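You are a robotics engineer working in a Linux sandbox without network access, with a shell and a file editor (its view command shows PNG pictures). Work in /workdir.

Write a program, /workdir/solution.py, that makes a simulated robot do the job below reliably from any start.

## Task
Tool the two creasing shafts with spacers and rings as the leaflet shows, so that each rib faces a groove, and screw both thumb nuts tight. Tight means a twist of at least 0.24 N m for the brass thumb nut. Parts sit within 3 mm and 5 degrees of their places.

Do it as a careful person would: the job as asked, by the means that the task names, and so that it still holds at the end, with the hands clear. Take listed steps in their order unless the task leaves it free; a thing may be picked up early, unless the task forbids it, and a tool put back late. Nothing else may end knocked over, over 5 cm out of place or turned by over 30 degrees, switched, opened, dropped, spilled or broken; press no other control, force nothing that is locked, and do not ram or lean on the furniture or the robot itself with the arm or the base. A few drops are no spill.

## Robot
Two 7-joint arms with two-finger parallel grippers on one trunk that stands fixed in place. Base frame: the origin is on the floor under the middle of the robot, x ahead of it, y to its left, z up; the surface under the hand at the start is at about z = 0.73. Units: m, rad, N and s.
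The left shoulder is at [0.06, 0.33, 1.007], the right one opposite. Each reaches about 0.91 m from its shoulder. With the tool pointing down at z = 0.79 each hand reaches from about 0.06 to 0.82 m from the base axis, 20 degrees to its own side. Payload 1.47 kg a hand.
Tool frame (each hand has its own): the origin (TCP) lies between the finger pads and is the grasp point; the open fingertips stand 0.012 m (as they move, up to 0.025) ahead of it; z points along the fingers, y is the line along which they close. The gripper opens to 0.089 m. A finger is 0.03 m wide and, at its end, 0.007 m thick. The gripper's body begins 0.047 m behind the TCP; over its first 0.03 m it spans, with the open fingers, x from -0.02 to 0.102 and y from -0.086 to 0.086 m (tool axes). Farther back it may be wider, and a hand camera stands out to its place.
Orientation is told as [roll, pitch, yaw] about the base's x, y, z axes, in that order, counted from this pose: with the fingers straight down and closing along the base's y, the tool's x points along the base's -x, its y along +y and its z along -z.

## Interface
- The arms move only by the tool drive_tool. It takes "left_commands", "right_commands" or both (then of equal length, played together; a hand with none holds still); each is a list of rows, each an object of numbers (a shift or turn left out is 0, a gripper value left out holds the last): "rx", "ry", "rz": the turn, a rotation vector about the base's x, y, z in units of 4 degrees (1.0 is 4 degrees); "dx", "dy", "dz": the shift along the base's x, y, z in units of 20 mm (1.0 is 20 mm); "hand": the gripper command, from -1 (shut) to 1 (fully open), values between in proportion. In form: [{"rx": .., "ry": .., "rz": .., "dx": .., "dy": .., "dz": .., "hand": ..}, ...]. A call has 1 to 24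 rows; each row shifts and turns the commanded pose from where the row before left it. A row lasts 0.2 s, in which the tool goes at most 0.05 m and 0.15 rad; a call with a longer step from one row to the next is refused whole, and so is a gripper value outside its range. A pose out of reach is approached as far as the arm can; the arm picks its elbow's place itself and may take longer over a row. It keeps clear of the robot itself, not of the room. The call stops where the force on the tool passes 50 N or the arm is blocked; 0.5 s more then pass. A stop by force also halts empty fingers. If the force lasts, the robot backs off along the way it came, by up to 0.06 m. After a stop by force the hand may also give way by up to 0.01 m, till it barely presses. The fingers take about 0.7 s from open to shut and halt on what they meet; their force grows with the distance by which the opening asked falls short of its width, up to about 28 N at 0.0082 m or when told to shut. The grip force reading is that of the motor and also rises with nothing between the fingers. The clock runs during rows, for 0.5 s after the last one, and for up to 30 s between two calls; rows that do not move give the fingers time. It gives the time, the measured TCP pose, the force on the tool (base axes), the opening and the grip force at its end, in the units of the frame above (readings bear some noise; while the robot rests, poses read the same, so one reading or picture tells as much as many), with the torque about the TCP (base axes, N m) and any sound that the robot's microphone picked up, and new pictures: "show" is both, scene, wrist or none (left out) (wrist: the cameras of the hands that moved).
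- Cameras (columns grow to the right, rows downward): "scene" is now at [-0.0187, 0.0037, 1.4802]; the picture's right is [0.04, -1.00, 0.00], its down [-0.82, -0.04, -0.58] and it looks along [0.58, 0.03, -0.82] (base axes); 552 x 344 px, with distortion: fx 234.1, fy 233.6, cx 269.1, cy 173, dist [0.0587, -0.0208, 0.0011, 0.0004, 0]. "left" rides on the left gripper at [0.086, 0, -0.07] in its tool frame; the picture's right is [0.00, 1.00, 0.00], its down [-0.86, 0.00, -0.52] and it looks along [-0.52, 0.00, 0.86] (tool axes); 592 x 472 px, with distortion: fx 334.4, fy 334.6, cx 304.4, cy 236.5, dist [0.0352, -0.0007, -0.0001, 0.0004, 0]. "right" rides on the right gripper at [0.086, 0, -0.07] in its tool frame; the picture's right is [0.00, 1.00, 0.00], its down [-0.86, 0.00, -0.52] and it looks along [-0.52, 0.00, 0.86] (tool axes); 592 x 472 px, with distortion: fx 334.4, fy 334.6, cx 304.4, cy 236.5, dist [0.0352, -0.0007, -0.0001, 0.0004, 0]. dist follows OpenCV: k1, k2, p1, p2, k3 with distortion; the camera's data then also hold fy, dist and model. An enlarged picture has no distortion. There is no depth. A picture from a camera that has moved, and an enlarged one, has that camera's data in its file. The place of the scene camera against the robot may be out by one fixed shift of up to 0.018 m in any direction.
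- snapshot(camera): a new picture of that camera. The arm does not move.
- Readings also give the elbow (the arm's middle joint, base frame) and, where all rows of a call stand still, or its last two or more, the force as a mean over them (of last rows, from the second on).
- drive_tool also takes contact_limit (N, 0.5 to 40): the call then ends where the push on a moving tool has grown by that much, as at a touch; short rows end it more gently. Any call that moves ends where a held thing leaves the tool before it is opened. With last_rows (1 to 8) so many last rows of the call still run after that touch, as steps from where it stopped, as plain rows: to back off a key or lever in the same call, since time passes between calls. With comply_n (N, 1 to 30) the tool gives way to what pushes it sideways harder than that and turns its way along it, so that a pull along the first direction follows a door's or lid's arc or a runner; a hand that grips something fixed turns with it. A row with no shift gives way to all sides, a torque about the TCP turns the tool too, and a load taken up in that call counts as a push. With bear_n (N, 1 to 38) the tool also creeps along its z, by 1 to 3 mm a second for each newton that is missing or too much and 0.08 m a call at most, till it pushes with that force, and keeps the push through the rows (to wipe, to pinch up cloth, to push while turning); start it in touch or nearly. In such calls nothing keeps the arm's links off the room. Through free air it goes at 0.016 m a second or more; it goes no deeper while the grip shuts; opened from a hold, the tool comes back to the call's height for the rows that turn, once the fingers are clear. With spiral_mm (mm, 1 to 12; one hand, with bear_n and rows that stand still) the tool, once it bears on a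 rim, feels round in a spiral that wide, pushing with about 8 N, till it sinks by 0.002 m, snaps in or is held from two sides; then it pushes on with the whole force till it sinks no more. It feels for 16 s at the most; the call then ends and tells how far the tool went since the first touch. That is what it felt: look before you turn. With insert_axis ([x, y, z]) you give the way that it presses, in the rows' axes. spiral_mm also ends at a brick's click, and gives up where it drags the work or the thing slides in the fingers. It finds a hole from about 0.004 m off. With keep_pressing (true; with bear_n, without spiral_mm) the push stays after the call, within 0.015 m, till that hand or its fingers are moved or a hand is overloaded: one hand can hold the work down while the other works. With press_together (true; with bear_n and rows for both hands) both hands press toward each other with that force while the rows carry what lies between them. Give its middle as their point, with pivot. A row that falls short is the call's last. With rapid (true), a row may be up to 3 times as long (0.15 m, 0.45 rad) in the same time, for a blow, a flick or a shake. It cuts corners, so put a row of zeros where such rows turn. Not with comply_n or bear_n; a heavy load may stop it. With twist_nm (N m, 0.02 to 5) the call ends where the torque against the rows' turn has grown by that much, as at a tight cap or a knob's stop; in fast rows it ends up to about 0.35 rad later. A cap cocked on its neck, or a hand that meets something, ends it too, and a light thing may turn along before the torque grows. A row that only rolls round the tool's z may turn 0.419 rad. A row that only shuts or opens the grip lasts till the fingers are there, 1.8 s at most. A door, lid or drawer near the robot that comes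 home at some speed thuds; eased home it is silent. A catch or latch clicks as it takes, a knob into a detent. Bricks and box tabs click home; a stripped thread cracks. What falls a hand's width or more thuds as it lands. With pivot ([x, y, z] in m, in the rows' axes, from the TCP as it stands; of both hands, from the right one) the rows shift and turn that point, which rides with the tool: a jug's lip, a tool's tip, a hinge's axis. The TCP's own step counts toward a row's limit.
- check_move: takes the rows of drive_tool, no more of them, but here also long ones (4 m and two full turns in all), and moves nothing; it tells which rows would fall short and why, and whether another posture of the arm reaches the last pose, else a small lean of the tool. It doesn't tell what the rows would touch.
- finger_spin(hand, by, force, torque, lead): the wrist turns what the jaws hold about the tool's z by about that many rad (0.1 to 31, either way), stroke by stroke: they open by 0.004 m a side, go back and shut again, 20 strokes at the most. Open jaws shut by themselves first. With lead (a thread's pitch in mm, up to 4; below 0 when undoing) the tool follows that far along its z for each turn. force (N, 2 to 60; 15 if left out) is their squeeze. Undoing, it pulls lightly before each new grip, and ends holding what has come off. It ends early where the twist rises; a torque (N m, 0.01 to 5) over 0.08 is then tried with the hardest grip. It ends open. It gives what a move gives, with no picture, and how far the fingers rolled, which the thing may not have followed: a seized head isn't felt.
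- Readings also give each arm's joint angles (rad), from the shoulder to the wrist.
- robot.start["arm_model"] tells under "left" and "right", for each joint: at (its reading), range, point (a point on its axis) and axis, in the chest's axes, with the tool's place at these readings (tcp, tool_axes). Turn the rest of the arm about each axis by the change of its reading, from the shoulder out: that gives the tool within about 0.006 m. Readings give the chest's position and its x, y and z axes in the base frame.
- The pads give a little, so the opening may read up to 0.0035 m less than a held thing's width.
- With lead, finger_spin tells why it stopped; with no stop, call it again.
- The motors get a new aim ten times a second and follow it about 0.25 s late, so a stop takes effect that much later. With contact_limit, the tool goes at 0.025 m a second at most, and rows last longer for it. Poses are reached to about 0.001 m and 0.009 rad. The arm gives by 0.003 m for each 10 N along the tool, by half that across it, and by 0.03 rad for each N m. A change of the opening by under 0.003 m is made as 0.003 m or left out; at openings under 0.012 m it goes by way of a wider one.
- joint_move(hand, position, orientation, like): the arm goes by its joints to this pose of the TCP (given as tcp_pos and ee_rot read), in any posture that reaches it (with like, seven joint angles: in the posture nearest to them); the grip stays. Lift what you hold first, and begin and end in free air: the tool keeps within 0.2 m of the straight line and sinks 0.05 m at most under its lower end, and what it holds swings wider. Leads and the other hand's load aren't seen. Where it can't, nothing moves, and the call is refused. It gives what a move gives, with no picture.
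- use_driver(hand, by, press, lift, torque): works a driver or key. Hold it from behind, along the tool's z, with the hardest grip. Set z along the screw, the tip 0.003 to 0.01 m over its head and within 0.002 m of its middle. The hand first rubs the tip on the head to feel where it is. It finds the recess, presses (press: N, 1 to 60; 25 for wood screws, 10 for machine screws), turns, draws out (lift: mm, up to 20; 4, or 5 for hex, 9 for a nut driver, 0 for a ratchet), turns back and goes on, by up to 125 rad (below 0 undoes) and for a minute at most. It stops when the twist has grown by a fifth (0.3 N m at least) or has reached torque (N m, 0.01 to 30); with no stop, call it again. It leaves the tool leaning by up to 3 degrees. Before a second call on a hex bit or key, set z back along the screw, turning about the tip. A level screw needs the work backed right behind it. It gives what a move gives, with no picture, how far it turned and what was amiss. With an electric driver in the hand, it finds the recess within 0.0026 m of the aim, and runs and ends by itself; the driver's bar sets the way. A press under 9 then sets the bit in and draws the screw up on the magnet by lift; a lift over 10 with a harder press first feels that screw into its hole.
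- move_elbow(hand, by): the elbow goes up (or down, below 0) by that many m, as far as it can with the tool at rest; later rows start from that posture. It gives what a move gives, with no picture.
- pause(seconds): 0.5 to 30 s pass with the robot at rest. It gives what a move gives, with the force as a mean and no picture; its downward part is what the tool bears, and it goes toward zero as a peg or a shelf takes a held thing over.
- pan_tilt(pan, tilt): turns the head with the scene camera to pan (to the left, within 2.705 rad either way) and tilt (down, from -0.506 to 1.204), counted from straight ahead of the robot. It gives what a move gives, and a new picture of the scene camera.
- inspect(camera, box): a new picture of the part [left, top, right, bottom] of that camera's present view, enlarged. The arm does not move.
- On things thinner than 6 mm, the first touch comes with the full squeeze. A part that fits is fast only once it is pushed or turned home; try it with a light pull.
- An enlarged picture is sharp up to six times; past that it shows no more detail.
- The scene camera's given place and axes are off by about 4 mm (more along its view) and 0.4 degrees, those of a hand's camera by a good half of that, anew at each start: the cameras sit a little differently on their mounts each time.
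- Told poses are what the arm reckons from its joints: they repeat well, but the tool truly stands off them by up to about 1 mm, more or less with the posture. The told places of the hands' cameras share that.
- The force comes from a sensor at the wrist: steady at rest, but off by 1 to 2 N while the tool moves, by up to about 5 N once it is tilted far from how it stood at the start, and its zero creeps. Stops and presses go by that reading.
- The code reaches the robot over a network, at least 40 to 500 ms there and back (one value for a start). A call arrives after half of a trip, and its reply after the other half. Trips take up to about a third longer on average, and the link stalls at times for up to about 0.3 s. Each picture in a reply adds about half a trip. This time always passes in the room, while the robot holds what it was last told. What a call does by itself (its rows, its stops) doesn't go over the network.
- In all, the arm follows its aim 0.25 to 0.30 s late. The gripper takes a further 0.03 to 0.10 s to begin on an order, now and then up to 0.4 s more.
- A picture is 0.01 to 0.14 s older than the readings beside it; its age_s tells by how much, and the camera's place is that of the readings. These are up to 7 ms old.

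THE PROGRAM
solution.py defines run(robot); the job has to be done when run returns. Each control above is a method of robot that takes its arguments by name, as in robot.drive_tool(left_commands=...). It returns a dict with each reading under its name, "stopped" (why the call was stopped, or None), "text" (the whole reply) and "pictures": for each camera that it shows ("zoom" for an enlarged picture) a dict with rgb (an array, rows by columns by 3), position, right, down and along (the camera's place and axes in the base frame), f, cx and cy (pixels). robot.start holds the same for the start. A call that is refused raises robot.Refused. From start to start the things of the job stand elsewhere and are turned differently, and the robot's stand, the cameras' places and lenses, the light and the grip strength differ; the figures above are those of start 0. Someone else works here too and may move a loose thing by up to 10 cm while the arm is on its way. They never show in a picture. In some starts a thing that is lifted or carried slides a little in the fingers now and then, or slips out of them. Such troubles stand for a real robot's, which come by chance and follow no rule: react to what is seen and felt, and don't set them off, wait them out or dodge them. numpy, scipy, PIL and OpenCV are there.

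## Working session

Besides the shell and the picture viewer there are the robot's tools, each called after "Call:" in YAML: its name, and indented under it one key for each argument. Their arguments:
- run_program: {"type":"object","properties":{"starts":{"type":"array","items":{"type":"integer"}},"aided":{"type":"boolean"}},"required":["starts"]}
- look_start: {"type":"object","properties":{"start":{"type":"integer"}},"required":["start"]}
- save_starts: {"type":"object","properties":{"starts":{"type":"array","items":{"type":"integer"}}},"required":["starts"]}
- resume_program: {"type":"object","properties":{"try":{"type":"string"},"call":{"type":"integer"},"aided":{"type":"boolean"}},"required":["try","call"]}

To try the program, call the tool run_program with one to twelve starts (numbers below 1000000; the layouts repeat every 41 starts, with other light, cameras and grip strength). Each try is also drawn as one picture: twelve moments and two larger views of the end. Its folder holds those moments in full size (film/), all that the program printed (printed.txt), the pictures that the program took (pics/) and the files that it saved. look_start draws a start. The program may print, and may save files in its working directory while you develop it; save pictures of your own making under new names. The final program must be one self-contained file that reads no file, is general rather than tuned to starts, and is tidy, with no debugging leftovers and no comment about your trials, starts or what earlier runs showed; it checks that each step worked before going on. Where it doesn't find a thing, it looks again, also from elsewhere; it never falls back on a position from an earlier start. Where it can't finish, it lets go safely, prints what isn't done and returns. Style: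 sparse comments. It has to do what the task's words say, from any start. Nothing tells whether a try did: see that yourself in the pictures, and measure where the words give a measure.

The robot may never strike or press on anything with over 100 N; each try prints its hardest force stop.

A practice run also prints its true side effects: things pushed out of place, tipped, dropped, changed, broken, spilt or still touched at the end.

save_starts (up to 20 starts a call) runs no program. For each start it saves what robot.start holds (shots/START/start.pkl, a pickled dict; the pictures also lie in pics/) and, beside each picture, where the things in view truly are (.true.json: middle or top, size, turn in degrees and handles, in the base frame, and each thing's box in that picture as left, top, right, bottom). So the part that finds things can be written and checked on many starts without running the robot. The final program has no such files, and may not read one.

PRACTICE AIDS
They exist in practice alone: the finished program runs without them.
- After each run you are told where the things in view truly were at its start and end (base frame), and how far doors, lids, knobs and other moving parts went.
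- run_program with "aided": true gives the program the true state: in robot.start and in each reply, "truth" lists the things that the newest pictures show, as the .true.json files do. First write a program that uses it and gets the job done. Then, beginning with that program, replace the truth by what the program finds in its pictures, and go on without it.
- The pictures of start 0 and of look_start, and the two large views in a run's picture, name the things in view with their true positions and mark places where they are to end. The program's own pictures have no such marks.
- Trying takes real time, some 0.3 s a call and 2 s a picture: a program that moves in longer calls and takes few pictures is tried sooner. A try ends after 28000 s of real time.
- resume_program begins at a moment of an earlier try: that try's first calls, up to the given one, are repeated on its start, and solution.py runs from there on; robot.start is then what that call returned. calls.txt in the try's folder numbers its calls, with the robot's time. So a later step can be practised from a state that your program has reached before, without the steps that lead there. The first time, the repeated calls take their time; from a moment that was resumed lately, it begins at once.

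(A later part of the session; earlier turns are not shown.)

```bash
cd /workdir; cat src/00_head.py src/10_vision.py src/30_parts.py
```

```text
import contextlib
import itertools

import cv2
import numpy as np
from scipy.spatial.transform import Rotation
def unit(v):
    return v / np.linalg.norm(v, axis=-1, keepdims=True)


def wrap(a):
    return (a + np.pi) % (2 * np.pi) - np.pi


def heading(v):
    return float(np.arctan2(v[1], v[0]))


def toward(angle):
    return np.array([np.cos(angle), np.sin(angle), 0.0])


def turn(rotvec):
    return Rotation.from_rotvec(rotvec).as_matrix()


class Pose:
    def __init__(self, p, R=None):
        self.p = np.array(p, float)
        self.R = np.eye(3) if R is None else np.array(R, float)

    def __call__(self, points):
        return np.asarray(points) @ self.R.T + self.p

    def __mul__(self, other):
        return Pose(self(other.p), self.R @ other.R)

    def inverse(self):
        return Pose(-self.R.T @ self.p, self.R.T)

    def nudged(self, step):
        return self * Pose(step[:3], turn(step[3:6]))

    @property
    def yaw(self):
        return heading(self.R[:, 0])

    @property
    def lean(self):
        return float(np.arccos(np.clip(self.R[2, 2], -1, 1)))


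def upright(p, yaw=0.0):
    return Pose(p, turn([0, 0, yaw]))


class View:
    """A picture with its camera; mount is the correction of the camera's told pose."""

    def __init__(self, picture, mount=None):
        self.rgb = np.asarray(picture["rgb"], np.float32)
        self.size = np.array(self.rgb.shape[1::-1])
        axes = np.column_stack([picture[k] for k in ("right", "down", "along")])
        self.told = Pose(picture["position"], Rotation.from_matrix(axes).as_matrix())
        self.camera = self.told if mount is None else self.told.nudged(mount)
        self.f = np.array([picture["f"], picture.get("fy", picture["f"])], float)
        self.c = np.array([picture["cx"], picture["cy"]], float)
        self.dist = np.array(picture.get("dist", np.zeros(5)), float)
        self.soft = cv2.GaussianBlur(self.rgb, (0, 0), 0.8)
        self.fields = {}

    def project(self, points, camera=None):
        camera = camera or self.camera
        local = (np.asarray(points) - camera.p) @ camera.R
        depth = np.maximum(local[..., 2], 1e-3)
        x, y = np.clip(local[..., 0] / depth, -3, 3), np.clip(local[..., 1] / depth, -3, 3)
        k1, k2, p1, p2, k3 = self.dist
        r2 = np.minimum(x * x + y * y, 2.5)
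        gain = 1 + r2 * (k1 + r2 * (k2 + r2 * k3))
        u = x * gain + 2 * p1 * x * y + p2 * (r2 + 2 * x * x)
        v = y * gain + 2 * p2 * x * y + p1 * (r2 + 2 * y * y)
        return np.stack([u, v], -1) * self.f + self.c

    def rays(self, pixels):
        matrix = np.array([[self.f[0], 0, self.c[0]], [0, self.f[1], self.c[1]], [0, 0, 1]])
        flat = cv2.undistortPoints(np.array(pixels, float).reshape(-1, 1, 2), matrix, self.dist)[:, 0]
        return np.column_stack([flat, np.ones(len(flat))]) @ self.camera.R.T

    def on_level(self, pixels, z):
        rays = self.rays(pixels)
        return self.camera.p + rays * ((z - self.camera.p[2]) / np.minimum(rays[:, 2], -1e-3))[:, None]

    def inside(self, pixels, margin=1):
        return np.all((pixels >= margin) & (pixels <= self.size - 1 - margin), axis=-1)

    def sample(self, pixels, image=None):
        image = self.soft if image is None else image
        grid = np.asarray(pixels, np.float32)
        shape = grid.shape[:-1]
        grid = grid.reshape(shape[0], -1, 2)
        values = cv2.remap(image, grid, None, cv2.INTER_LINEAR, borderMode=cv2.BORDER_REPLICATE)
        return values.reshape(shape + image.shape[2:])

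    def colours(self, points):
        return self.sample(self.project(points))

    def scale(self, point):
        """Pixels per metre at a point."""
        return self.f[0] / max((point - self.camera.p) @ self.camera.R[:, 2], 1e-3)


# An outline is an array of rows [x, y, z, tangent x, y, z] in its thing's own frame.
def arc(radius, z, middle=0.0, half=np.pi, count=48):
    a = middle + half * (2 * (np.arange(count) + 0.5) / count - 1)
    zero = np.zeros(count)
    return np.column_stack([radius * np.cos(a), radius * np.sin(a), zero + z, -np.sin(a), np.cos(a), zero])


def segment(a, b, count, inset=0.08):
    a, b = np.array(a, float), np.array(b, float)
    points = a + np.linspace(inset, 1 - inset, count)[:, None] * (b - a)
    return np.hstack([points, np.tile(unit(b - a), (count, 1))])


def flanks(radius, low, high, eye, count):
    """The two lines in which an upright cylinder is seen to end."""
    spread = np.arccos(min(radius / max(np.hypot(eye[0], eye[1]), 1e-6), 1.0))
    feet = [radius * toward(heading(eye) + side * spread) for side in (-1, 1)]
    return np.vstack([segment(f + [0, 0, low], f + [0, 0, high], count) for f in feet])


def frame(x0, x1, y0, y1, z, step):
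    corners = [(x0, y0, z), (x1, y0, z), (x1, y1, z), (x0, y1, z)]
    sides = zip(corners, corners[1:] + corners[:1])
    return np.vstack([segment(a, b, max(3, int(np.linalg.norm(np.subtract(a, b)) / step))) for a, b in sides])


def normals_of(view, pose, outline):
    pixels = view.project(pose(outline[:, :3]))
    along = unit(view.project(pose(outline[:, :3] + 1e-4 * outline[:, 3:])) - pixels + 1e-12)
    return pixels, along[:, ::-1] * [1, -1], along


def edge_profiles(view, pose, outline, reach):
    """Edge strength across each point of an outline, from -reach to reach pixels."""
    pixels, across, along = normals_of(view, pose, outline)
    offsets = np.arange(-np.ceil(reach) - 1, np.ceil(reach) + 1.25, 0.5)
    grid = pixels[:, None] + offsets[None, :, None] * across[:, None]
    profile = np.mean([view.sample(grid + k * along[:, None]) for k in (-1.5, 0, 1.5)], axis=0)
    profile = np.sqrt(profile + 12)
    strength = np.linalg.norm(profile[:, 4:] - profile[:, :-4], axis=2)
    return pixels, across, offsets[2:-2], strength * view.inside(grid[:, 2:-2], 2)


class Matches:
    """Edges found in one picture near the points of an outline."""

    def __init__(self, view, pose, outline, reach):
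        pixels, across, offsets, strength = edge_profiles(view, pose, outline, reach)
        middle = strength[:, 1:-1]
        peaks = (middle >= strength[:, :-2]) & (middle > strength[:, 2:]) & (middle > 0.35)
        merit = peaks * np.sqrt(middle) * np.exp(-0.5 * (offsets[1:-1] / (0.6 * reach)) ** 2)
        best = merit.argmax(axis=1) + 1
        rows = np.arange(len(best))
        left, top, right = (strength[rows, best + k] for k in (-1, 0, 1))
        shift = offsets[best] + 0.25 * (right - left) / np.maximum(2 * top - left - right, 1e-6)
        visible = view.inside(pixels, 3)
        keep = peaks.any(axis=1) & visible
        self.view, self.visible = view, int(visible.sum())
        self.points, self.across = outline[keep, :3], across[keep]
        self.pixels = (pixels + shift[:, None] * across)[keep]
        self.weight = np.sqrt(np.minimum(top[keep] / 1.5, 1.0))

    def errors(self, pose, camera=None):
        return np.sum((self.view.project(pose(self.points), camera) - self.pixels) * self.across, axis=1)

    def support(self, pose, within):
        return float(np.sum(np.abs(self.errors(pose)) < within)) / max(self.visible, 20)


def robust_solve(errors, weight, spread, noise, start=None):
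    """Parameters with a zero-mean prior of the given spread that minimise the errors, outliers aside."""
    spread = np.asarray(spread, float)
    x = np.zeros(len(spread)) if start is None else np.array(start, float)
    free = np.flatnonzero(spread > 0)
    for _ in range(2):
        base = errors(x)
        slopes = np.column_stack([(errors(x + 1e-5 * np.eye(len(x))[i]) - base) / 1e-5 for i in free])
        step = np.zeros(len(free))
        for _ in range(6):
            w = weight ** 2 / (noise ** 2 + (base + slopes @ step) ** 2)
            prior = 1 / spread[free] ** 2
            step = -np.linalg.solve(slopes.T @ (slopes * w[:, None]) + np.diag(prior),
                                    slopes.T @ (w * base) + prior * x[free])
        x[free] += step
    return x


def fit(views, shape, pose, spread, reaches):
    """Pull a shape's outline onto the pictures' edges; gives the pose and the share of edges found."""
    x = np.zeros(6)
    for reach in reaches:
        now = pose.nudged(x)
        found = [Matches(v, now, shape(now.inverse()(v.camera.p)), max(reach * v.scale(now.p), 2.0)) for v in views]
        weight = np.concatenate([m.weight for m in found])
        if len(weight) < 12:
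            return now, 0.0
        noise = max(0.25 * reach * views[0].scale(now.p), 0.6)
        x = robust_solve(lambda y: np.concatenate([m.errors(pose.nudged(y)) for m in found]), weight, spread, noise, x)
    now = pose.nudged(x)
    return now, float(np.mean([m.support(now, max(0.0004 * m.view.scale(now.p), 0.9)) for m in found]))


def lattice(*axes):
    return np.stack(np.meshgrid(*axes, indexing="ij"), -1).reshape(-1, len(axes))


def span(half, step):
    return np.arange(-round(half / step), round(half / step) + 1) * step


def ramp(value, low, high):
    return np.clip((value - low) / (high - low), 0, 1)


def chroma(rgb):
    logs = np.log(rgb + 4.0)
    return np.stack([logs[..., 0] - logs[..., 1], logs[..., 2] - logs[..., 1]], -1)


def edge_field(image, blur):
    """Edge direction as a double angle, near unit length at clear edges."""
    smooth = cv2.GaussianBlur(np.sqrt(image + 12), (0, 0), blur)
    gx, gy = (cv2.Sobel(smooth, cv2.CV_32F, *order) * blur / 8 for order in ((1, 0), (0, 1)))
    xx, yy, xy = (gx * gx).sum(2), (gy * gy).sum(2), (gx * gy).sum(2)
    return np.dstack([xx - yy, 2 * xy]) / (xx + yy + 0.25 ** 2)[..., None]


def edge_scores(view, shape, pose, steps, grain):
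    """How well the outline lies on edges after each of the given small changes of a pose."""
    blur = round(max(0.8, grain * view.scale(pose.p)), 1)
    if blur not in view.fields:
        view.fields[blur] = edge_field(view.rgb, blur)
    outline = shape(pose.inverse()(view.camera.p))
    across = normals_of(view, pose, outline)[1]
    double = np.column_stack([across[:, 0] ** 2 - across[:, 1] ** 2, 2 * across[:, 0] * across[:, 1]])
    points = np.einsum("kij,nj->kni", turn(steps[:, 3:]), outline[:, :3]) + steps[:, None, :3]
    return np.maximum((view.sample(view.project(pose(points)), view.fields[blur]) * double).sum(2), 0).mean(1)


def best_pose(view, shape, pose, steps, grain):
    scores = edge_scores(view, shape, pose, steps, grain) - 0.08 * np.linalg.norm(steps[:, 3:5], axis=1)
    return pose.nudged(steps[scores.argmax()])


class Plan:
    """A picture laid onto a level plane."""

    def __init__(self, view, middle, half, z, step):
        self.x, self.y = (middle[i] + span(half[i], step) for i in (0, 1))
        self.z, self.step = z, step
        pixels = view.project(lattice(self.x, self.y, [z]).reshape(len(self.x), len(self.y), 3))
        blur = 0.4 * step * view.scale(np.r_[middle[:2], z])
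        self.rgb = view.sample(pixels, cv2.GaussianBlur(view.rgb, (0, 0), max(blur, 0.4)))
        self.seen = view.inside(pixels)

    def offsets(self, half):
        return np.meshgrid(span(half, self.step), span(half, self.step), indexing="ij")

    def mean_over(self, image, kernel):
        kernel = kernel.astype(np.float32)
        return cv2.filter2D(image.astype(np.float32), -1, kernel / np.abs(kernel).sum(), borderType=cv2.BORDER_CONSTANT)

    def peaks(self, score, least, apart):
        size = 2 * int(apart / self.step) + 1
        score = score.astype(np.float32)
        found = np.argwhere((score >= cv2.dilate(score, np.ones((size, size)))) & (score > least) & self.seen)
        found = sorted(found, key=lambda ij: -score[tuple(ij)])
        return [(float(score[i, j]), np.array([self.x[i], self.y[j], self.z])) for i, j in found]
class Kind:
    """A kind of part: radius is that of its top face, width what the fingers span, discs its (radius, top, bottom)."""

    def __init__(self, name, radius, bore, height, width, hue=None, faint=0.3, discs=None):
        self.name, self.radius, self.bore, self.height, self.width = name, radius, bore, height, width
        self.hue, self.faint = hue, faint
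        self.discs = discs or [(radius, 0, -height)]
        self.keyed = hue is None

    def resting(self, lean):
        """Height of the part's middle when it touches the table at a lean."""
        return 0.48 * self.width * abs(np.sin(lean)) + 0.5 * self.height * abs(np.cos(lean))


# A part's frame lies in the middle of its top face; a ring's mark and flat face its -y.
# Only the nut has an underside of its own, a hub.
HUB = 0.0122
RED = Kind("red spacer", 0.01685, 0.01045, 0.012, 0.035, np.radians(-13), 0.45)
GREEN = Kind("green spacer", 0.01685, 0.01045, 0.030, 0.035, np.radians(-147))
BLUE = Kind("blue spacer", 0.01685, 0.01045, 0.020, 0.035, np.radians(147))
NUT = Kind("thumb nut", 0.0173, 0.0053, 0.016, 0.036, np.radians(-70), discs=[(0.0175, 0, -0.011), (HUB, -0.011, -0.016)])
RIB = Kind("rib ring", 0.0226, 0.01035, 0.014, 0.048, discs=[(0.0227, 0, -0.014), (0.0245, -0.005, -0.009)])
GROOVE = Kind("groove ring", 0.0226, 0.01035, 0.014, 0.048, discs=[(0.0227, 0, -0.005), (0.0227, -0.009, -0.014)])
KINDS = (RED, GREEN, BLUE, NUT, RIB, GROOVE)
STACK = 2 * RED.height + GREEN.height + BLUE.height + 3 * RIB.height


class Part:
    def __init__(self, kind, pose, marked=False, support=1.0, colour=1.0):
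        self.kind, self.pose, self.marked = kind, pose, marked
        self.support, self.merit = support, support * colour
        self.axis, self.middle, self.foot = pose.R[:, 2], pose([0, 0, -kind.height / 2]), pose([0, 0, -kind.height])
        self.flat, self.upright = abs(self.axis[2]) > 0.988, self.axis[2] > 0.87

    def distance(self, point):
        return float(np.linalg.norm((self.middle - point)[:2]))

    def turn_from(self, other):
        """The turn about the upright from another sight of the part; infinite if that showed another pose."""
        agree = self.axis @ other.axis if self.kind is NUT else abs(self.axis @ other.axis)
        if agree < (0.985 if other.upright else 0.93) or self.marked != other.marked:
            return np.inf
        if abs(other.axis[2]) > 0.87:
            return wrap(self.pose.yaw - other.pose.yaw) * self.marked
        return wrap(2 * (heading(self.axis) - heading(other.axis))) / 2


def likeness(kind, rgb, cast):
    """How well colours suit a kind's top face; cast is the chroma of the mat in that camera."""
    c = chroma(rgb) - cast
    if kind.keyed:
        dusk = 4 / (rgb[..., 1] + 4)
        return ramp(np.hypot(c[..., 0] - 0.08, c[..., 1] - 0.07 - dusk) - 0.7 * dusk, 0.12, 0.06)
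    off = np.abs(wrap(np.arctan2(c[..., 1], c[..., 0]) - kind.hue))
    return ramp(np.linalg.norm(c, axis=-1), kind.faint - 0.05, kind.faint + 0.15) * ramp(off, 0.62, 0.4)


def mat_likeness(rgb, cast):
    return ramp(np.linalg.norm(chroma(rgb) - cast, axis=-1), 0.13, 0.07)


def part_shape(kind, marked=False, on_shaft=False):
    def shape(eye):
        near, r, low = heading(eye), kind.radius, -kind.height
        pieces = [arc(r, 0, near + np.pi, 1.15, 22)]
        if kind.keyed:
            pieces.append(arc(0.023, -0.0006, near, np.pi - 1.2, 34))
            pieces.append(arc(0.0253, -0.007, near, 1.5, 26) if kind is RIB else arc(0.023, low + 0.0006, near, 1.3, 22))
            pieces.append(arc(kind.bore, 0, np.pi / 2, 2.3, 26) if marked else arc(kind.bore, 0, count=30))
            if marked:
                pieces.append(segment((-0.005, -0.008, 0), (0.005, -0.008, 0), 8))
                pieces += [segment((x, -0.0097, 0), (x, -0.0212, 0), 14) for x in (-0.0016, 0.0016)]
                pieces += [segment((-0.0016, y, 0), (0.0016, y, 0), 2, 0.3) for y in (-0.0097, -0.0212)]
        elif kind is NUT:
            pieces += [arc(0.0178, -0.0008, near, np.pi - 1.2, 30), arc(0.0178, -0.0108, near, 1.3, 20),
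                       arc(kind.bore, 0, count=24)]
        else:
            pieces += [arc(r, 0, near, np.pi - 1.2, 34), arc(r, low + 0.0004, near, 1.35, 24),
                       arc(kind.bore, 0, count=30), flanks(r, low, 0, eye, int(kind.height / 0.003))]
        outline = np.vstack(pieces)
        if on_shaft:
            behind = outline[:, :2] @ toward(near)[:2] < 0
            outline = outline[~(behind & (np.abs(outline[:, :2] @ toward(near + np.pi / 2)[:2]) < 0.0115))]
        return outline
    return shape


def covered(kind, points, eye):
    """Whether the ways from points to an eye pass through the part."""
    path = points + np.linspace(0.001, 0.05, 33)[:, None, None] * unit(eye - points)
    r, z = np.hypot(path[..., 0], path[..., 1]), path[..., 2]
    within = [(r < radius - 0.0003) & (z < high - 0.0002) & (z > low + 0.0002) for radius, high, low in kind.discs]
    return np.any(np.any(within, axis=0) & (r > kind.bore + 0.0003), axis=0)


def solid_shape(kind):
    """Outline of a part as seen from any side."""
    def shape(eye):
        pieces = [arc(kind.bore, z, count=int(kind.bore / 0.0007)) for z in (0, -kind.height)]
        for radius, high, low in kind.discs:
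            pieces += [arc(radius, high, count=36), arc(radius, low, count=36)]
            pieces.append(flanks(radius, low, high, eye, int((high - low) / 0.0025) + 1))
        outline = np.vstack(pieces)
        return outline[~covered(kind, outline[:, :3], eye)]
    return shape


def face_points(kind, middle=0.0, half=np.pi):
    inner, outer = kind.bore + 0.002, kind.radius - 0.0022
    return np.vstack([arc(r, 0, middle, half, 24)[:, :3] for r in np.linspace(inner, outer, 3)])


def colour_merit(view, cast, kind, pose, half=np.pi):
    near = heading(pose.inverse()(view.camera.p))
    face = view.colours(pose(face_points(kind, near, half)))
    merit = float(likeness(kind, face, cast).mean())
    if kind.keyed:
        rib = view.colours(pose(arc(0.0243, -0.0052, near, 1.1, 20)[:, :3]))
        yellow = float(likeness(NUT, rib, cast).mean())
        if kind is RIB:
            return min(0.3 + merit, 1.0, 1.4 * yellow)
        around = view.colours(pose(arc(0.031, -0.002, near + np.pi, 2.0, 24)[:, :3]))
        dark = max(ramp(np.median(face) / (np.percentile(around, 70) + 1), 1.05, 0.8), ramp(np.median(face), 70, 45))
        merit = min(0.3 + merit, 1.0) * (1 - yellow) * float(dark)
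    return merit


def find_mark(view, kind, pose, within):
    """The pose turned by at most an angle so that the ring's mark faces -y, or None."""
    angles = np.radians(np.arange(0, 360, 2.0))
    spokes = np.array([toward(a) for a in angles])[:, None] * np.linspace(0.012, 0.0195, 6)[:, None]
    rgb = view.colours(pose(spokes))
    signal = np.median(chroma(rgb)[..., 0] if kind is RIB else np.log(rgb.mean(2) + 20), axis=1)
    bump = np.minimum(signal - np.roll(signal, 9), signal - np.roll(signal, -9))
    bump = (np.roll(bump, 1) + bump + np.roll(bump, -1)) / 3 * (np.abs(wrap(angles + np.pi / 2)) <= within)
    if bump.max() < 0.12:
        return None
    near = np.maximum(bump - 0.5 * bump.max(), 0) * (np.cos(angles - angles[bump.argmax()]) > 0.95)
    return pose.nudged([0, 0, 0, 0, 0, np.angle(np.sum(near * np.exp(1j * angles))) + np.pi / 2])


def refine(view, cast, kind, pose, spread, on_shaft=False):
    pose, support = fit([view], part_shape(kind, False, on_shaft), pose, spread, (0.0016, 0.001, 0.0006))
    in_view = not on_shaft or pose.inverse()(view.camera.p)[1] < 0
    marked = find_mark(view, kind, pose, 0.25 if on_shaft else np.pi) if kind.keyed and in_view else None
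    if marked:
        pose, support = fit([view], part_shape(kind, True, on_shaft), marked, np.r_[spread[:5], 0.05], (0.0008, 0.0005))
    colour = colour_merit(view, cast, kind, pose, 1.4 if on_shaft else np.pi)
    return Part(kind, pose, marked is not None, support, colour)


def measure_lying(view, cast, kind, point):
    """A part near a point of the table, lying flat or propped on the mat's edge."""
    pose, shape = upright(point), part_shape(kind)
    shifts = span(0.005, 0.001)
    flat = best_pose(view, shape, pose, lattice(shifts, shifts, [0], [0], [0], [0]), 0.0006)
    part = refine(view, cast, kind, flat, [0.002, 0.002, 0.001, 0.01, 0.01, 0])
    if part.support < 0.9:
        steps = lattice(shifts, shifts, [-0.002], span(0.45, 0.09), span(0.45, 0.09), [0])
        propped = best_pose(view, shape, pose, steps[np.linalg.norm(steps[:, 3:], axis=1) < 0.46], 0.0006)
        other = refine(view, cast, kind, propped, [0.002, 0.002, 0.001, 0.08, 0.08, 0])
        if other.support > part.support + 0.08:
            part = other
    if kind is NUT:
        hub_up = pose.nudged([0, 0, -NUT.height, 0, np.pi, 0])
        hub_up = best_pose(view, solid_shape(NUT), hub_up, lattice(shifts, shifts, [0], [0], [0], [0]), 0.0006)
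        other = settled(view, cast, NUT, hub_up, 0.001, 0.01)
        if fit([view], lambda eye: arc(HUB, -NUT.height), other.pose, [0.0002] * 3 + [0] * 3, [0.0006])[1] > 0.7:
            part = other
    return part


def paint(kind, rgb, cast, ground):
    """How well colours suit a kind from any side; ground is the brightness of what it lies on."""
    light = rgb.max(axis=-1) / (ground + 1)
    if kind is GROOVE:
        return ramp(light, 0.7, 0.5)
    return likeness(NUT if kind is RIB else kind, rgb, cast) * ramp(light, 0.15, 0.3)


def settled(view, cast, kind, pose, shift, lean):
    """The part near a pose, fitted as a solid; its colour has to fill its outline and end there."""
    shape = solid_shape(kind)
    pose, support = fit([view], shape, pose, [shift] * 3 + [lean, lean, 0], (0.003, 0.002, 0.0012, 0.0007))
    eye, pixel = pose.inverse()(view.camera.p), 0.001 * view.scale(pose.p)
    rim = view.project(pose(shape(eye)[:, :3]))
    middle, (top, foot) = rim.mean(axis=0), view.project(pose([[0, 0, 0], [0, 0, -kind.height]]))
    sides = np.array([toward(heading(top - foot) + k * np.pi / 2)[:2] for k in range(4)])
    reach = ((rim - middle) @ sides.T).max(axis=0)
    across = np.linspace(-0.6, 0.6, 7)[:, None, None] * np.roll(sides * reach[:, None], 1, axis=0)
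    edge, around = (view.sample(middle + sides * (reach[:, None] + out * pixel) + across) for out in (-2, 3))
    ground = np.percentile(around.max(axis=-1), 70)
    inner = view.sample(middle + np.vstack([0.5 * (rim - middle), 0.75 * (rim - middle)]))
    share = paint(kind, inner, cast, ground).mean()
    if kind is RIB:
        rib = view.colours(pose(arc(0.0243, -0.007, heading(eye), 1.1, 20)[:, :3]))
        share = paint(kind, rib, cast, ground).mean() * ramp(share, 0.7, 0.5)
    alike = ramp(np.linalg.norm(np.log((edge + 10) / (around + 10)), axis=-1), 0.7, 0.35)
    spill = np.sort((alike * paint(kind, around, cast, ground)).mean(axis=0))[-2:].mean()
    return Part(kind, pose, False, support, float(ramp(share, 0.25, 0.65) * ramp(spill, 0.8, 0.1)))


def measure_stray(view, cast, kind, point, floor):
    """A part in any pose on a floor, near the line of sight to a point."""
    def resting(middle, axes):
        ray = middle - view.camera.p
        middle = middle + ray * (floor + kind.resting(np.arccos(axes[2, 2])) - middle[2]) / ray[2]
        return Pose(middle + axes[:, 2] * kind.height / 2, axes)

    def best_of(leans, azimuths):
        trials = []
        for lean, azimuth in np.radians(lattice(leans, azimuths)):
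            pose = resting(point, turn([0, 0, azimuth]) @ turn([0, lean, 0]))
            scores = edge_scores(view, solid_shape(kind), pose, np.c_[shifts @ pose.R, 0 * shifts], 0.0007)
            trials.append((scores.max(), Pose(shifts[scores.argmax()]) * pose))
        trials.sort(key=lambda trial: -trial[0])
        part = max((settled(view, cast, kind, pose, 0.002, 0.1) for _, pose in trials[:4]), key=lambda p: p.merit)
        return settled(view, cast, kind, resting(part.middle, part.pose.R), 0.0005, 0.05)

    shifts = lattice(span(0.009, 0.0015), span(0.009, 0.0015), [0])
    sides = 2 if kind is NUT else 1
    on_rim = best_of([90], np.arange(0, 180 * sides, 7.5))
    leaning = best_of([28, 48, 68, 112, 132, 152][:3 * sides], np.arange(0, 360, 24))
    lying = measure_lying(view, cast, kind, resting(leaning.middle, np.eye(3)).p)
    return max((on_rim, lying, leaning), key=lambda p: p.merit - 0.15 * (p is leaning))


def spot_strays(view, cast, kind, middle, half):
    """Points near the table at which something has the colour and the size of a kind."""
    plan = Plan(view, middle, np.add(half, 0.045), middle[2] + 0.45 * kind.width, 0.002)
    r = np.hypot(*plan.offsets(0.04)) / kind.width
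    ground = cv2.medianBlur(np.uint8(plan.rgb.max(axis=2)), 51).astype(float)
    like = paint(kind, plan.rgb, cast, ground) * plan.seen * (4 if kind is RIB else 1)
    edges = plan.mean_over(np.linalg.norm(edge_field(plan.rgb, 0.8), axis=2), r < 0.65)
    score = edges * (plan.mean_over(like, r < 0.45) - 0.6 * plan.mean_over(like, np.abs(r - 0.8) < 0.06))
    return [point for _, point in plan.peaks(score, 0.05, 0.016) if np.all(np.abs(point[:2] - middle[:2]) <= half)]


def measure_held(view, cast, kind, pose):
    """A part near a pose whose y lies along the grip: it may have slid and swung between the pads."""
    shape = part_shape(kind)
    near = best_pose(view, shape, pose, lattice(span(0.003, 0.0005), span(0.001, 0.0005), [0], [0], [0], [0]), 0.0004)
    part = refine(view, cast, kind, near, [0.001, 0.001, 0.0004, 0.003, 0.005, 0])
    if part.support < 0.75:
        steps = lattice(span(0.014, 0.001), [0], span(0.009, 0.001), [0], span(0.42, 0.06), [0])
        other = refine(view, cast, kind, best_pose(view, shape, pose, steps, 0.0006), [0.002, 0.001, 0.002, 0.005, 0.06, 0])
        if other.support > part.support + 0.08:
            return other
    return part


def measure_seated(view, cast, kind, pose):
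    """A part on a shaft, near the height of a pose."""
    steps = lattice(span(0.0015, 0.0005), span(0.0015, 0.0005), span(0.006, 0.001), [0], [0], [0])
    near = best_pose(view, part_shape(kind, on_shaft=True), pose, steps, 0.0005)
    return refine(view, cast, kind, near, [0.0005, 0.0005, 0.002, 0, 0, 0], on_shaft=True)


def find_parts(view, cast, middle, half, hidden):
    """Parts that lie on the level of the middle, within half of it and not at hidden places."""
    parts = []
    for kind in KINDS:
        plan = Plan(view, middle, np.add(half, 0.04), middle[2] + kind.height, 0.0015)
        dx, dy = plan.offsets(0.036)
        r = np.hypot(dx, dy)
        like = likeness(kind, plan.rgb, cast) * plan.seen
        score = plan.mean_over(like, (r > kind.bore + 0.001) & (r < kind.radius - 0.001))
        score -= (0.3 if kind.keyed else 0.7) * plan.mean_over(like, np.abs(r - kind.radius - 0.008) < 0.003)
        field = edge_field(plan.rgb, 0.8)
        rims = (np.abs(r - kind.radius) < 0.001) | (np.abs(r - kind.bore) < 0.001)
        double = 2 * np.arctan2(dx, dy)
        for channel, wave in enumerate((np.cos(double), np.sin(double))):
            score += 0.6 * plan.mean_over(field[..., channel], rims * wave)
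        points = [point for _, point in plan.peaks(score, 0.75 if kind.keyed else 0.55, 0.02)
                  if np.all(np.abs(point[:2] - middle[:2]) <= half)
                  and view.inside(view.project(point + arc(kind.radius, 0, count=8)[:, :3])).all()
                  and not hidden(point - [0, 0, kind.height])
                  and colour_merit(view, cast, kind, upright(point)) > 0.25]
        parts += [measure_lying(view, cast, kind, point) for point in points[:8]]
    return parts


def distinct(parts):
    kept = []
    for part in sorted(parts, key=lambda p: -p.merit):
        if all(other.distance(part.middle) > 0.027 for other in kept):
            kept.append(part)
    return kept


def mat_cast(view, middle, half):
    plan = Plan(view, middle, half, middle[2], 0.006)
    values = chroma(plan.rgb[plan.seen])
    cast = np.median(values, axis=0)
    for radius in (0.15, 0.08, 0.05):
        close = np.linalg.norm(values - cast, axis=1) < radius
        cast = np.median(values[close], axis=0) if close.any() else cast
    return cast
```

```bash
cd /workdir; cat src/20_stand.py src/35_bench.py src/40_hand.py
```

```text
# The stand's frame lies in the middle of its plate's top; the flats face its -y.
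PLATE = np.array([0.12, 0.045, 0.02])
SHAFT_X = {"rib": -0.062, "groove": 0.062}
TIP = 0.1342
LEAD = 0.0015 / (2 * np.pi)


def label_outline(x):
    return frame(x - 0.02, x + 0.02, -0.042, -0.03, 0.0, 0.004)


def stand_shape(stacks=None):
    """Outline of the stand as seen from an eye; stacks holds the height of the parts on each shaft."""
    def shape(eye):
        x, y = PLATE[:2] - 0.0004
        pieces = [label_outline(at) for at in SHAFT_X.values()]
        for side in (-1, 1):
            if side * eye[1] < y:
                pieces.append(segment((-x, side * y, 0), (x, side * y, 0), 40, 0.02))
            if side * eye[0] < x:
                pieces.append(segment((side * x, -y, 0), (side * x, y, 0), 15, 0.05))
        outline = np.vstack(pieces)
        for name, at in SHAFT_X.items():
            stack = stacks[name] if stacks else 0.0
            outline = outline[~hidden_by_post(outline, eye, at, 0.011, TIP)]
            if stack:
                outline = outline[~hidden_by_post(outline, eye, at, 0.025, stack)]
        for name, at in SHAFT_X.items():
            if not stacks or stacks[name] < TIP - 0.01:
                tip = tip_outline(eye - [at, 0, 0], not stacks or stacks[name] < 0.108)
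                outline = np.vstack([outline, tip + [at, 0, 0, 0, 0, 0]])
        return outline
    return shape


def hidden_by_post(outline, eye, at, radius, height):
    share = np.linspace(0, 1, 24)[:, None, None] * min(height / max(eye[2], 1e-3), 1)
    path = outline[:, :3] + share * (eye - outline[:, :3])
    return np.any(np.hypot(path[..., 0] - at, path[..., 1]) < radius, axis=0)


def tip_outline(eye, bare):
    near = heading(eye)
    pieces = [flanks(0.00495, 0.119, 0.132, eye, 10), arc(0.004, TIP, count=24), arc(0.00495, 0.1338, near, 1.2, 8)]
    if bare:
        for radius, z in ((0.0099, 0.1088), (0.0075, 0.1132)):
            rim = arc(radius, z, np.pi / 2, 2.1, 24)
            pieces.append(rim[unit(rim[:, :2]) @ toward(near)[:2] > -0.3])
    return np.vstack(pieces)


def measure_tip(view, foot, stack):
    """The tip of the shaft that stands near a pose, and its support."""
    def shape(eye):
        return tip_outline(eye, stack < 0.108)

    pose = best_pose(view, shape, foot, lattice(span(0.005, 0.0005), span(0.005, 0.0005), [0], [0], [0], [0]), 0.0003)
    pose, support = fit([view], shape, pose, [0.002, 0.002, 0, 0, 0, 0], (0.001, 0.0006, 0.0004))
    return pose([0, 0, TIP]), support
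# The leaflet's frame lies in the middle of its lower edge; it leans back along its x.
SHEET = np.array([(0, 0.21, 0.002), (0, -0.21, 0.002), (0.15, -0.21, 0.263), (0.15, 0.21, 0.263)])


def sheet_points(across, up):
    """Points of the leaflet's face, given as shares of its width from the left and of its height."""
    return SHEET[0] + np.multiply.outer(across, SHEET[1] - SHEET[0]) + np.multiply.outer(up, SHEET[3] - SHEET[0])


def sheet_shape(eye):
    return np.vstack([segment(a, b, 30, 0.03) for a, b in zip(SHEET, np.roll(SHEET, -1, 0))])


def find_leaflet(view, level):
    """The place where a sheet of the leaflet's size is brighter than its surroundings and its dark panel."""
    bright = np.log(view.soft.min(axis=2) + 10)
    white = np.percentile(bright[:view.size[1] // 2], 98)
    t = np.linspace(0.08, 0.92, 6)

    def rim(inset):
        sides = [(t, 0 * t + inset), (t, 0 * t + 1 - inset), (0 * t + inset * 0.7, t), (0 * t + 1 - inset * 0.7, t)]
        return np.vstack([sheet_points(*side) for side in sides])

    panel = 0.62 + 0.3 * t
    points = np.vstack([rim(0.022), sheet_points(0.75 + 0.2 * t, 0.33 + 0 * t), sheet_points(0.33 + 0.13 * t, 0.2 + 0 * t),
                        rim(-0.04), sheet_points(panel, 0.09 + 0 * t), sheet_points(panel, 0.18 + 0 * t)])
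    feet = lattice(0.75 + span(0.36, 0.008), span(0.45, 0.008), [level])
    best = (0.0, None)
    for yaw in span(0.3, 0.06):
        pixels = view.project(feet[:, None] + upright([0, 0, 0], yaw)(points))
        inner, outer = np.split(view.sample(pixels, bright), 2, axis=1)
        score = np.clip(inner - outer, -0.3, 0.3) + 0.3 * np.minimum(inner - white + 0.3, 0)
        score = score.mean(axis=1) * view.inside(pixels).mean(axis=1)
        if score.max() > best[0]:
            best = (score.max(), upright(feet[score.argmax()], yaw))
    if best[0] < 0.13:
        return None
    return fit([view], sheet_shape, best[1], [0.01, 0.01, 0, 0, 0, 0.05], (0.012, 0.006))[0]


def spot_stand(view, leaflet, level):
    """Rough pose of the stand's blue plate, either way round."""
    middle = np.array([0.55, 0.0, level])
    plan = Plan(view, middle, (0.4, 0.55), level + PLATE[2], 0.004)
    blue = likeness(BLUE, plan.rgb, mat_cast(view, leaflet([-0.15, 0, 0]), (0.13, 0.3))) * plan.seen
    blue *= leaflet.inverse()(lattice(plan.x, plan.y, [level]))[:, 0].reshape(blue.shape) < 0.01
    dx, dy = plan.offsets(0.16)
    best = (0.4, None)
    for yaw in np.radians(np.arange(0, 180, 5)):
        outside = np.maximum(np.abs(dx * np.cos(yaw) + dy * np.sin(yaw)) - PLATE[0],
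                             np.abs(dy * np.cos(yaw) - dx * np.sin(yaw)) - PLATE[1])
        score = plan.mean_over(blue, outside < 0) - plan.mean_over(blue, (outside > 0.002) & (outside < 0.02))
        for value, point in plan.peaks(score, best[0], 0.1)[:1]:
            best = (value, upright(point, yaw))
    return best[1]


def measure_stand(view, rough, stacks=None):
    """The stand near a rough pose, turned the way its yellow label says; gives the pose and its support."""
    shape, options = stand_shape(stacks), []
    cast = mat_cast(view, rough.p - [0, 0, PLATE[2]], (0.16, 0.2))
    label = lattice(SHAFT_X["rib"] + span(0.015, 0.005), -0.036 + span(0.003, 0.003), [0])
    steps = lattice(span(0.018, 0.002), span(0.018, 0.002), [0], [0], [0], span(0.075, 0.025))
    for half_turn in (0, np.pi):
        pose = best_pose(view, shape, rough.nudged([0, 0, 0, 0, 0, half_turn]), steps, 0.001)
        pose, support = fit([view], shape, pose, [0.004, 0.004, 0.012, 0, 0, 0.03], (0.005, 0.003, 0.002, 0.0012))
        yellow = float(likeness(NUT, view.colours(pose(label)), cast).mean())
        options.append((support + yellow, pose, support * (yellow > 0.2)))
    return max(options, key=lambda option: option[0])[1:]


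def calibrate(pictures, rough, stacks):
    """Mount correction of a hand's camera, with the stand's pose, from pictures at several turns of the wrist."""
    shape, views = stand_shape(stacks), [View(picture) for picture in pictures]
    best = max((measure_stand(view, rough, stacks) for view in views), key=lambda sight: sight[1])[0]
    stand = upright(np.r_[best.p[:2], rough.p[2]], best.yaw)
    poses, trust = zip(*(measure_stand(view, stand, stacks) for view in views))
    spread = np.r_[0.003, 0.003, 0.005, [0.005] * 3, 0.01, 0.01, 0, 0, 0, 0.03, [0.0004] * 3 * len(views)]
    x = np.zeros(len(spread))

    def camera(y, index):
        return views[index].told.nudged(y[:6] + np.r_[y[12 + 3 * index:15 + 3 * index], 0, 0, 0])

    def errors(y):
        return np.concatenate([m.errors(stand.nudged(y[6:12]), camera(y, i)) for i, m in enumerate(found)])

    # The first edges are those of each picture's own fit, the later ones those of the joint fit.
    for reach, noise in ((0.002, 4.0), (0.003, 1.2), (0.002, 0.8), (0.001, 0.6)):
        found = [Matches(v, pose, shape(pose.inverse()(v.camera.p)), max(2.5, reach * v.scale(pose.p)))
                 for v, pose in zip(views, poses)]
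        x = robust_solve(errors, np.concatenate([m.weight * t for m, t in zip(found, trust)]), spread, noise, x)
        poses, trust = [stand.nudged(x[6:12])] * len(views), np.ones(len(views))
        for index, view in enumerate(views):
            view.camera = camera(x, index)
    return x[:6], poses[0], float(np.sum(np.abs(errors(x)) < 1.0)) / max(sum(m.visible for m in found), 1)


def square(middle, half, height=0.0):
    """Corners of an upright box that stands on the middle."""
    half = np.broadcast_to(half, 2)
    return middle + lattice([-half[0], half[0]], [-half[1], half[1]], [0, height])


class Bench:
    """What is known of the table: the mat, the leaflet, the stand and the loose parts."""

    def __init__(self):
        self.level = 0.735
        self.leaflet = self.stand = self.mat = self.open_mat = None
        self.stacks = dict.fromkeys(SHAFT_X, 0.0)
        self.parts, self.letdowns, self.strays = [], [], set()

    def shaft(self, name, height):
        return self.stand([SHAFT_X[name], 0, height])

    def from_shafts(self, point):
        return min(np.linalg.norm((self.shaft(name, 0) - point)[:2]) for name in SHAFT_X)

    def loose(self, kind):
        return [part for part in self.parts if part.kind is kind]

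    def note(self, found):
        self.parts = found + [old for old in self.parts if all(old.distance(new.middle) > 0.027 for new in found)]

    def forget(self, part):
        self.parts = [other for other in self.parts if other is not part]

    def floor(self, part):
        """The height of what a part lies on: the mat, something higher, or the table beside the mat."""
        rise = part.middle[2] - part.kind.resting(part.pose.lean) - self.level
        return self.level + (max(rise, -0.006) if rise > 0.008 or (part.flat and rise < -0.004) else 0.0)

    def avoid(self, spot):
        self.open_mat = self.open_mat[np.linalg.norm((self.open_mat - spot)[:, :2], axis=1) > 0.05]

    def map_mat(self, view):
        """Finds the mat and the patches of it that look bare; gives its chroma."""
        near = self.leaflet([-0.17, 0, 0])
        cast = mat_cast(view, near, (0.14, 0.3))
        plan = Plan(view, near, (0.35, 0.65), self.level, 0.005)
        like = (mat_likeness(plan.rgb, cast) > 0.4) & plan.seen
        labels = cv2.connectedComponents(like.astype(np.uint8), connectivity=4)[1]
        points = lattice(plan.x, plan.y, [self.level]).reshape(like.shape + (3,))
        close = like & (np.linalg.norm(points - self.stand.p, axis=2) < 0.2)
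        mat = labels == np.bincount(labels[close], minlength=2).argmax()
        bare = plan.mean_over(mat, np.hypot(*plan.offsets(0.035)) < 0.035) > 0.97
        self.mat, self.open_mat = points[mat], points[::3, ::3][bare[::3, ::3]]
        return cast

    def parts_in(self, view, cast, middle, half):
        """The loose parts within half of a point; kinds that may have fallen are looked for in any pose."""
        bodies = [self.stand(square(np.zeros(3), PLATE[:2], -PLATE[2])), self.leaflet(SHEET)]
        bodies += [square(self.shaft(name, 0), 0.018, height) for name, height in self.stacks.items() if height]
        bodies += [self.stand(label_outline(x)[:, :3]) for x in SHAFT_X.values()]
        plate, *screens = (cv2.convexHull(view.project(corners).astype(np.float32)) for corners in bodies)
        middle, edge = np.r_[middle[:2], self.level], self.mat[:, 0].min() - 0.05

        def hidden(point, hulls):
            pixel = tuple(map(float, view.project(point)))
            return point[0] < edge or any(cv2.pointPolygonTest(hull, pixel, False) >= 0 for hull in hulls)

        found = find_parts(view, cast, middle, half, lambda point: hidden(point, [plate, *screens]))
        plain = [part for part in found if part.merit > 0.75]
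        for kind in self.strays:
            points = [point for point in spot_strays(view, cast, kind, middle, half)
                      if point[0] > edge + 0.045 and not hidden(point, screens) and all(part.distance(point) > 0.027 for part in plain)]
            for point in points[:5]:
                for floor in (self.level, self.stand.p[2])[:1 + (kind is not BLUE and hidden(point, [plate]))]:
                    found.append(measure_stray(view, cast, kind, point, floor))
        return distinct([part for part in found if self.credible(part) and not hidden(part.middle, screens)])

    def credible(self, part):
        """A sighting has to be clearer where the part lies oddly, or where the hand has gone in vain."""
        vain = sum(other.kind is part.kind and other.distance(part.middle) < 0.015 for other in self.letdowns)
        return part.merit > (0.45 if part.upright else 0.52) + 0.1 * vain

    def obstacles(self, near, but=None, within=0.2):
        """Balls [x, y, z, radius] that stand for all that a hand could meet near a point, but one part or shaft."""
        x, y = PLATE[:2]
        groups = [(self.stand([p for a in (-1, 1) for p in lattice(span(x, 0.006), [a * y], [0])]), 0.0),
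                  (self.stand([p for a in (-1, 1) for p in lattice([a * x], span(y, 0.005), [0])]), 0.0),
                  (self.leaflet(sheet_points(*lattice(np.linspace(0, 1, 22), np.linspace(0, 1, 16)).T)), 0.011)]
        for name, stack in self.stacks.items():
            if name != but:
                groups += [([self.shaft(name, z)], 0.026 if z < stack else 0.012) for z in np.arange(0, TIP, 0.008)]
        for part in self.parts:
            if part is not but and part.distance(near) < within:
                depths = (0, 0.008) if part.upright else np.linspace(0, part.kind.height, 3)
                groups += [(part.pose(arc(part.kind.width / 2 + 0.0005, -z, count=24)[:, :3]), 0.0) for z in depths]
        balls = np.vstack([np.c_[points, np.full(len(points), radius)] for points, radius in groups])
        apart = np.linalg.norm(balls[:, :2] - near[:2], axis=1)
        return balls[apart < np.where(balls[:, 2] > self.level + 0.06, 0.45, within)]

    def free_spots(self, but=None):
        """Bare places of the mat, well apart, those that both arms reach best first."""
        points = self.open_mat
        points = points[self.leaflet.inverse()(points)[:, 0] < -0.07]
        points = points[np.max(np.abs(self.stand.inverse()(points)[:, :2]) - PLATE[:2], axis=1) > 0.05]
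        for part in self.parts:
            if part is not but:
                points = points[np.linalg.norm(points[:, :2] - part.middle[:2], axis=1) > 0.065]
        spots = []
        brink = ramp(points[:, 0] - self.mat[:, 0].min(), 0.09, 0.04)
        for point in points[np.argsort(np.hypot(points[:, 0] - 0.35, 1.5 * points[:, 1]) + 0.12 * brink)]:
            if all(np.linalg.norm(point[:2] - other[:2]) > 0.05 for other in spots):
                spots.append(np.r_[point[:2], self.level])
        return spots
SIDES = {"left": 1, "right": -1}
SHOULDERS = {hand: np.array([0.06, 0.33 * side, 1.007]) for hand, side in SIDES.items()}
RESTS = {hand: np.array([0.28, 0.56 * side, 1.08]) for hand, side in SIDES.items()}
OTHER = {"left": "right", "right": "left"}
UPPER_ARM, FOREARM, FLANGE, CRANK = 0.29767, 0.35116, 0.2468, 0.076
FINGERS_DOWN = np.diag([-1.0, 1.0, -1.0])
UP = np.array([0.0, 0.0, 1.0])
WIDEST = 0.089
SPARE = 0.003  # between the fingertips and what a part lies on


def fingertip(width):
    """How far the fingertips stand ahead of the TCP."""
    return np.sqrt(0.055 ** 2 - (width / 2 - 0.009035) ** 2) - 0.03


def tool_axes(azimuth, tilt):
    """Axes of a tool that points down, its camera's side heading to azimuth and raised by tilt."""
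    c, s, ct, st = np.broadcast_arrays(np.cos(azimuth), np.sin(azimuth), np.cos(tilt), np.sin(tilt))
    rows = [(c * ct, s, c * st), (s * ct, -c, s * st), (st, 0 * c, -ct)]
    return np.stack([np.stack(row, -1) for row in rows], -2)


def tilt_of(tool):
    return float(np.arcsin(tool.R[2, 0]))


def wrist(hand, tool):
    """Where the wrist joint lies, and the roll of the tool from the stance with its camera outermost."""
    hub = tool.p - FLANGE * tool.R[..., 2]
    local = np.einsum("...i,...ij->...j", hub - SHOULDERS[hand], tool.R)
    outward = np.einsum("...ij,...j->...i", tool.R[..., :2], unit(local[..., :2]))
    return hub - CRANK * outward, np.arctan2(local[..., 1], local[..., 0])


def stretch(hand, tool):
    return np.linalg.norm(wrist(hand, tool)[0] - SHOULDERS[hand], axis=-1)


def slack(hand, tool):
    """How well tool poses lie within an arm's range and away from the other arm; below zero they don't."""
    length = stretch(hand, tool)
    margins = [UPPER_ARM + FOREARM - length, length - 0.16, 0.1 * (2.85 - np.abs(wrist(hand, tool)[1]))]
    margins += [np.linalg.norm((tool.p - at[OTHER[hand]])[..., :2], axis=-1) - 0.27 for at in (SHOULDERS, RESTS)]
    return np.min(margins, axis=0)


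def posture(hand, tool):
    """Joint angles that come near a tool pose with the elbow upright."""
    point, roll = wrist(hand, tool)
    span_to = point - SHOULDERS[hand]
    cosine = (span_to @ span_to - UPPER_ARM ** 2 - FOREARM ** 2) / (2 * UPPER_ARM * FOREARM)
    bend = np.arccos(np.clip(cosine, -1, 1))
    lift = np.arctan2(np.hypot(*span_to[:2]), span_to[2]) - np.angle(UPPER_ARM + FOREARM * np.exp(1j * bend)) - 0.1773
    elbow = bend + 0.3998
    pitch = np.pi - lift - elbow - np.arcsin(tool.R[:, 2] @ toward(heading(span_to)))
    return np.array([-SIDES[hand] * heading(span_to), lift, 0, elbow, 0, pitch, SIDES[hand] * roll])


def hand_boxes(width):
    """The hand in its own frame as boxes, each from and to in x, |y| and z."""
    half = width / 2
    return np.array([(-0.0155, 0.0155, half, half + 0.009, 0.008, fingertip(width)),
                     (-0.0155, 0.0155, half, half + 0.015, -0.025, 0.008),
                     (-0.02, 0.02, 0.016, 0.06 + 0.34 * width, -0.08, -0.025),
                     (-0.042, 0.042, -1, 0.057, -0.15, -0.043),
                     (-0.062, 0.0, -1, 0.022, -0.125, -0.078),
                     (0.0, 0.117, -1, 0.03, -0.125, -0.058),
                     (-0.058, 0.058, -1, 0.058, -0.29, -0.15)])


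def clearance(hand, tool, width, balls):
    """Least gap between obstacles and the hand or forearm, for each of a row of tool poses."""
    local = np.einsum("kni,kij->knj", balls[:, :3] - tool.p[:, None], tool.R, optimize=True)
    local[..., 1] = np.abs(local[..., 1])
    gaps = [np.linalg.norm(np.maximum(np.maximum(box[::2] - local, local - box[1::2]), 0), axis=2)
            for box in hand_boxes(width)]
    point = wrist(hand, tool)[0]
    for back in np.arange(0, 0.25, 0.06):
        middle = point + back * unit(SHOULDERS[hand] - point)
        gaps.append(np.linalg.norm(balls[:, :3] - middle[:, None], axis=2) - 0.065)
    return (np.min(gaps, axis=0) - balls[:, 3]).min(axis=1, initial=1.0)


class Hold:
    """How a part sits in the fingers: upright at a tilt of the tool, with its foot at a point of the tool."""

    def __init__(self, kind, tilt, foot=None, spin=0.0, width=None):
        self.kind, self.tilt, self.spin, self.width = kind, tilt, spin, width or kind.width
        self.opening = self.width + 0.016
        if foot is None:
            aside = np.clip(-0.02 * tilt, -0.009, 0.009)
            rise = max(0.004 if kind is NUT else SPARE, kind.height - 0.014) + (0.0155 - abs(aside)) * abs(np.sin(tilt))
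            foot = np.array([aside, 0, fingertip(kind.width)]) - rise * tool_axes(0, tilt)[2]
        self.foot = foot

    @classmethod
    def above(cls, kind, tilt, middle, height, width):
        """The hold in which a point of the tool, the part's middle, is at a height above the foot."""
        return cls(kind, tilt, middle - height * tool_axes(0, tilt)[2], width=width)

    def tool(self, foot, azimuth):
        axes = tool_axes(azimuth, self.tilt)
        return Pose(foot - axes @ self.foot, axes)

    def part(self, tool):
        axes = tool.R @ tool_axes(0, self.tilt).T @ turn([0, 0, self.spin])
        return Pose(tool(self.foot) + self.kind.height * axes[:, 2], axes)

    def seen_as(self, tool, part):
        """This hold, corrected by a sight of the part."""
        axes = tool_axes(0, self.tilt) @ tool.R.T @ part.pose.R
        tilt = self.tilt + np.arctan2(axes[0, 2], axes[2, 2])
        spin = heading((tool_axes(0, tilt) @ tool.R.T @ part.pose.R)[:, 0]) if part.marked else self.spin
        return Hold(self.kind, tilt, tool.inverse()(part.foot), spin)

    def hover(self, tip, azimuth):
        """The tool pose above a shaft from which its tip is seen past the part."""
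        aside = np.stack([np.cos(azimuth), np.sin(azimuth), 0 * azimuth], -1) * (0.018 + 0.045 * max(self.tilt, 0))
        return self.tool(tip + 0.04 * UP - aside, azimuth)

    def deepest(self, tip, seat):
        """The lowest place of the part's foot on a shaft: its seat, or where the tip nears the palm."""
        return np.r_[tip[:2], max(seat, tip[2] - (self.foot[2] + 0.04) / np.cos(self.tilt))]


def raised(tool, z):
    p = np.array(tool.p)
    p[..., 2] = z
    return Pose(p, tool.R)
```

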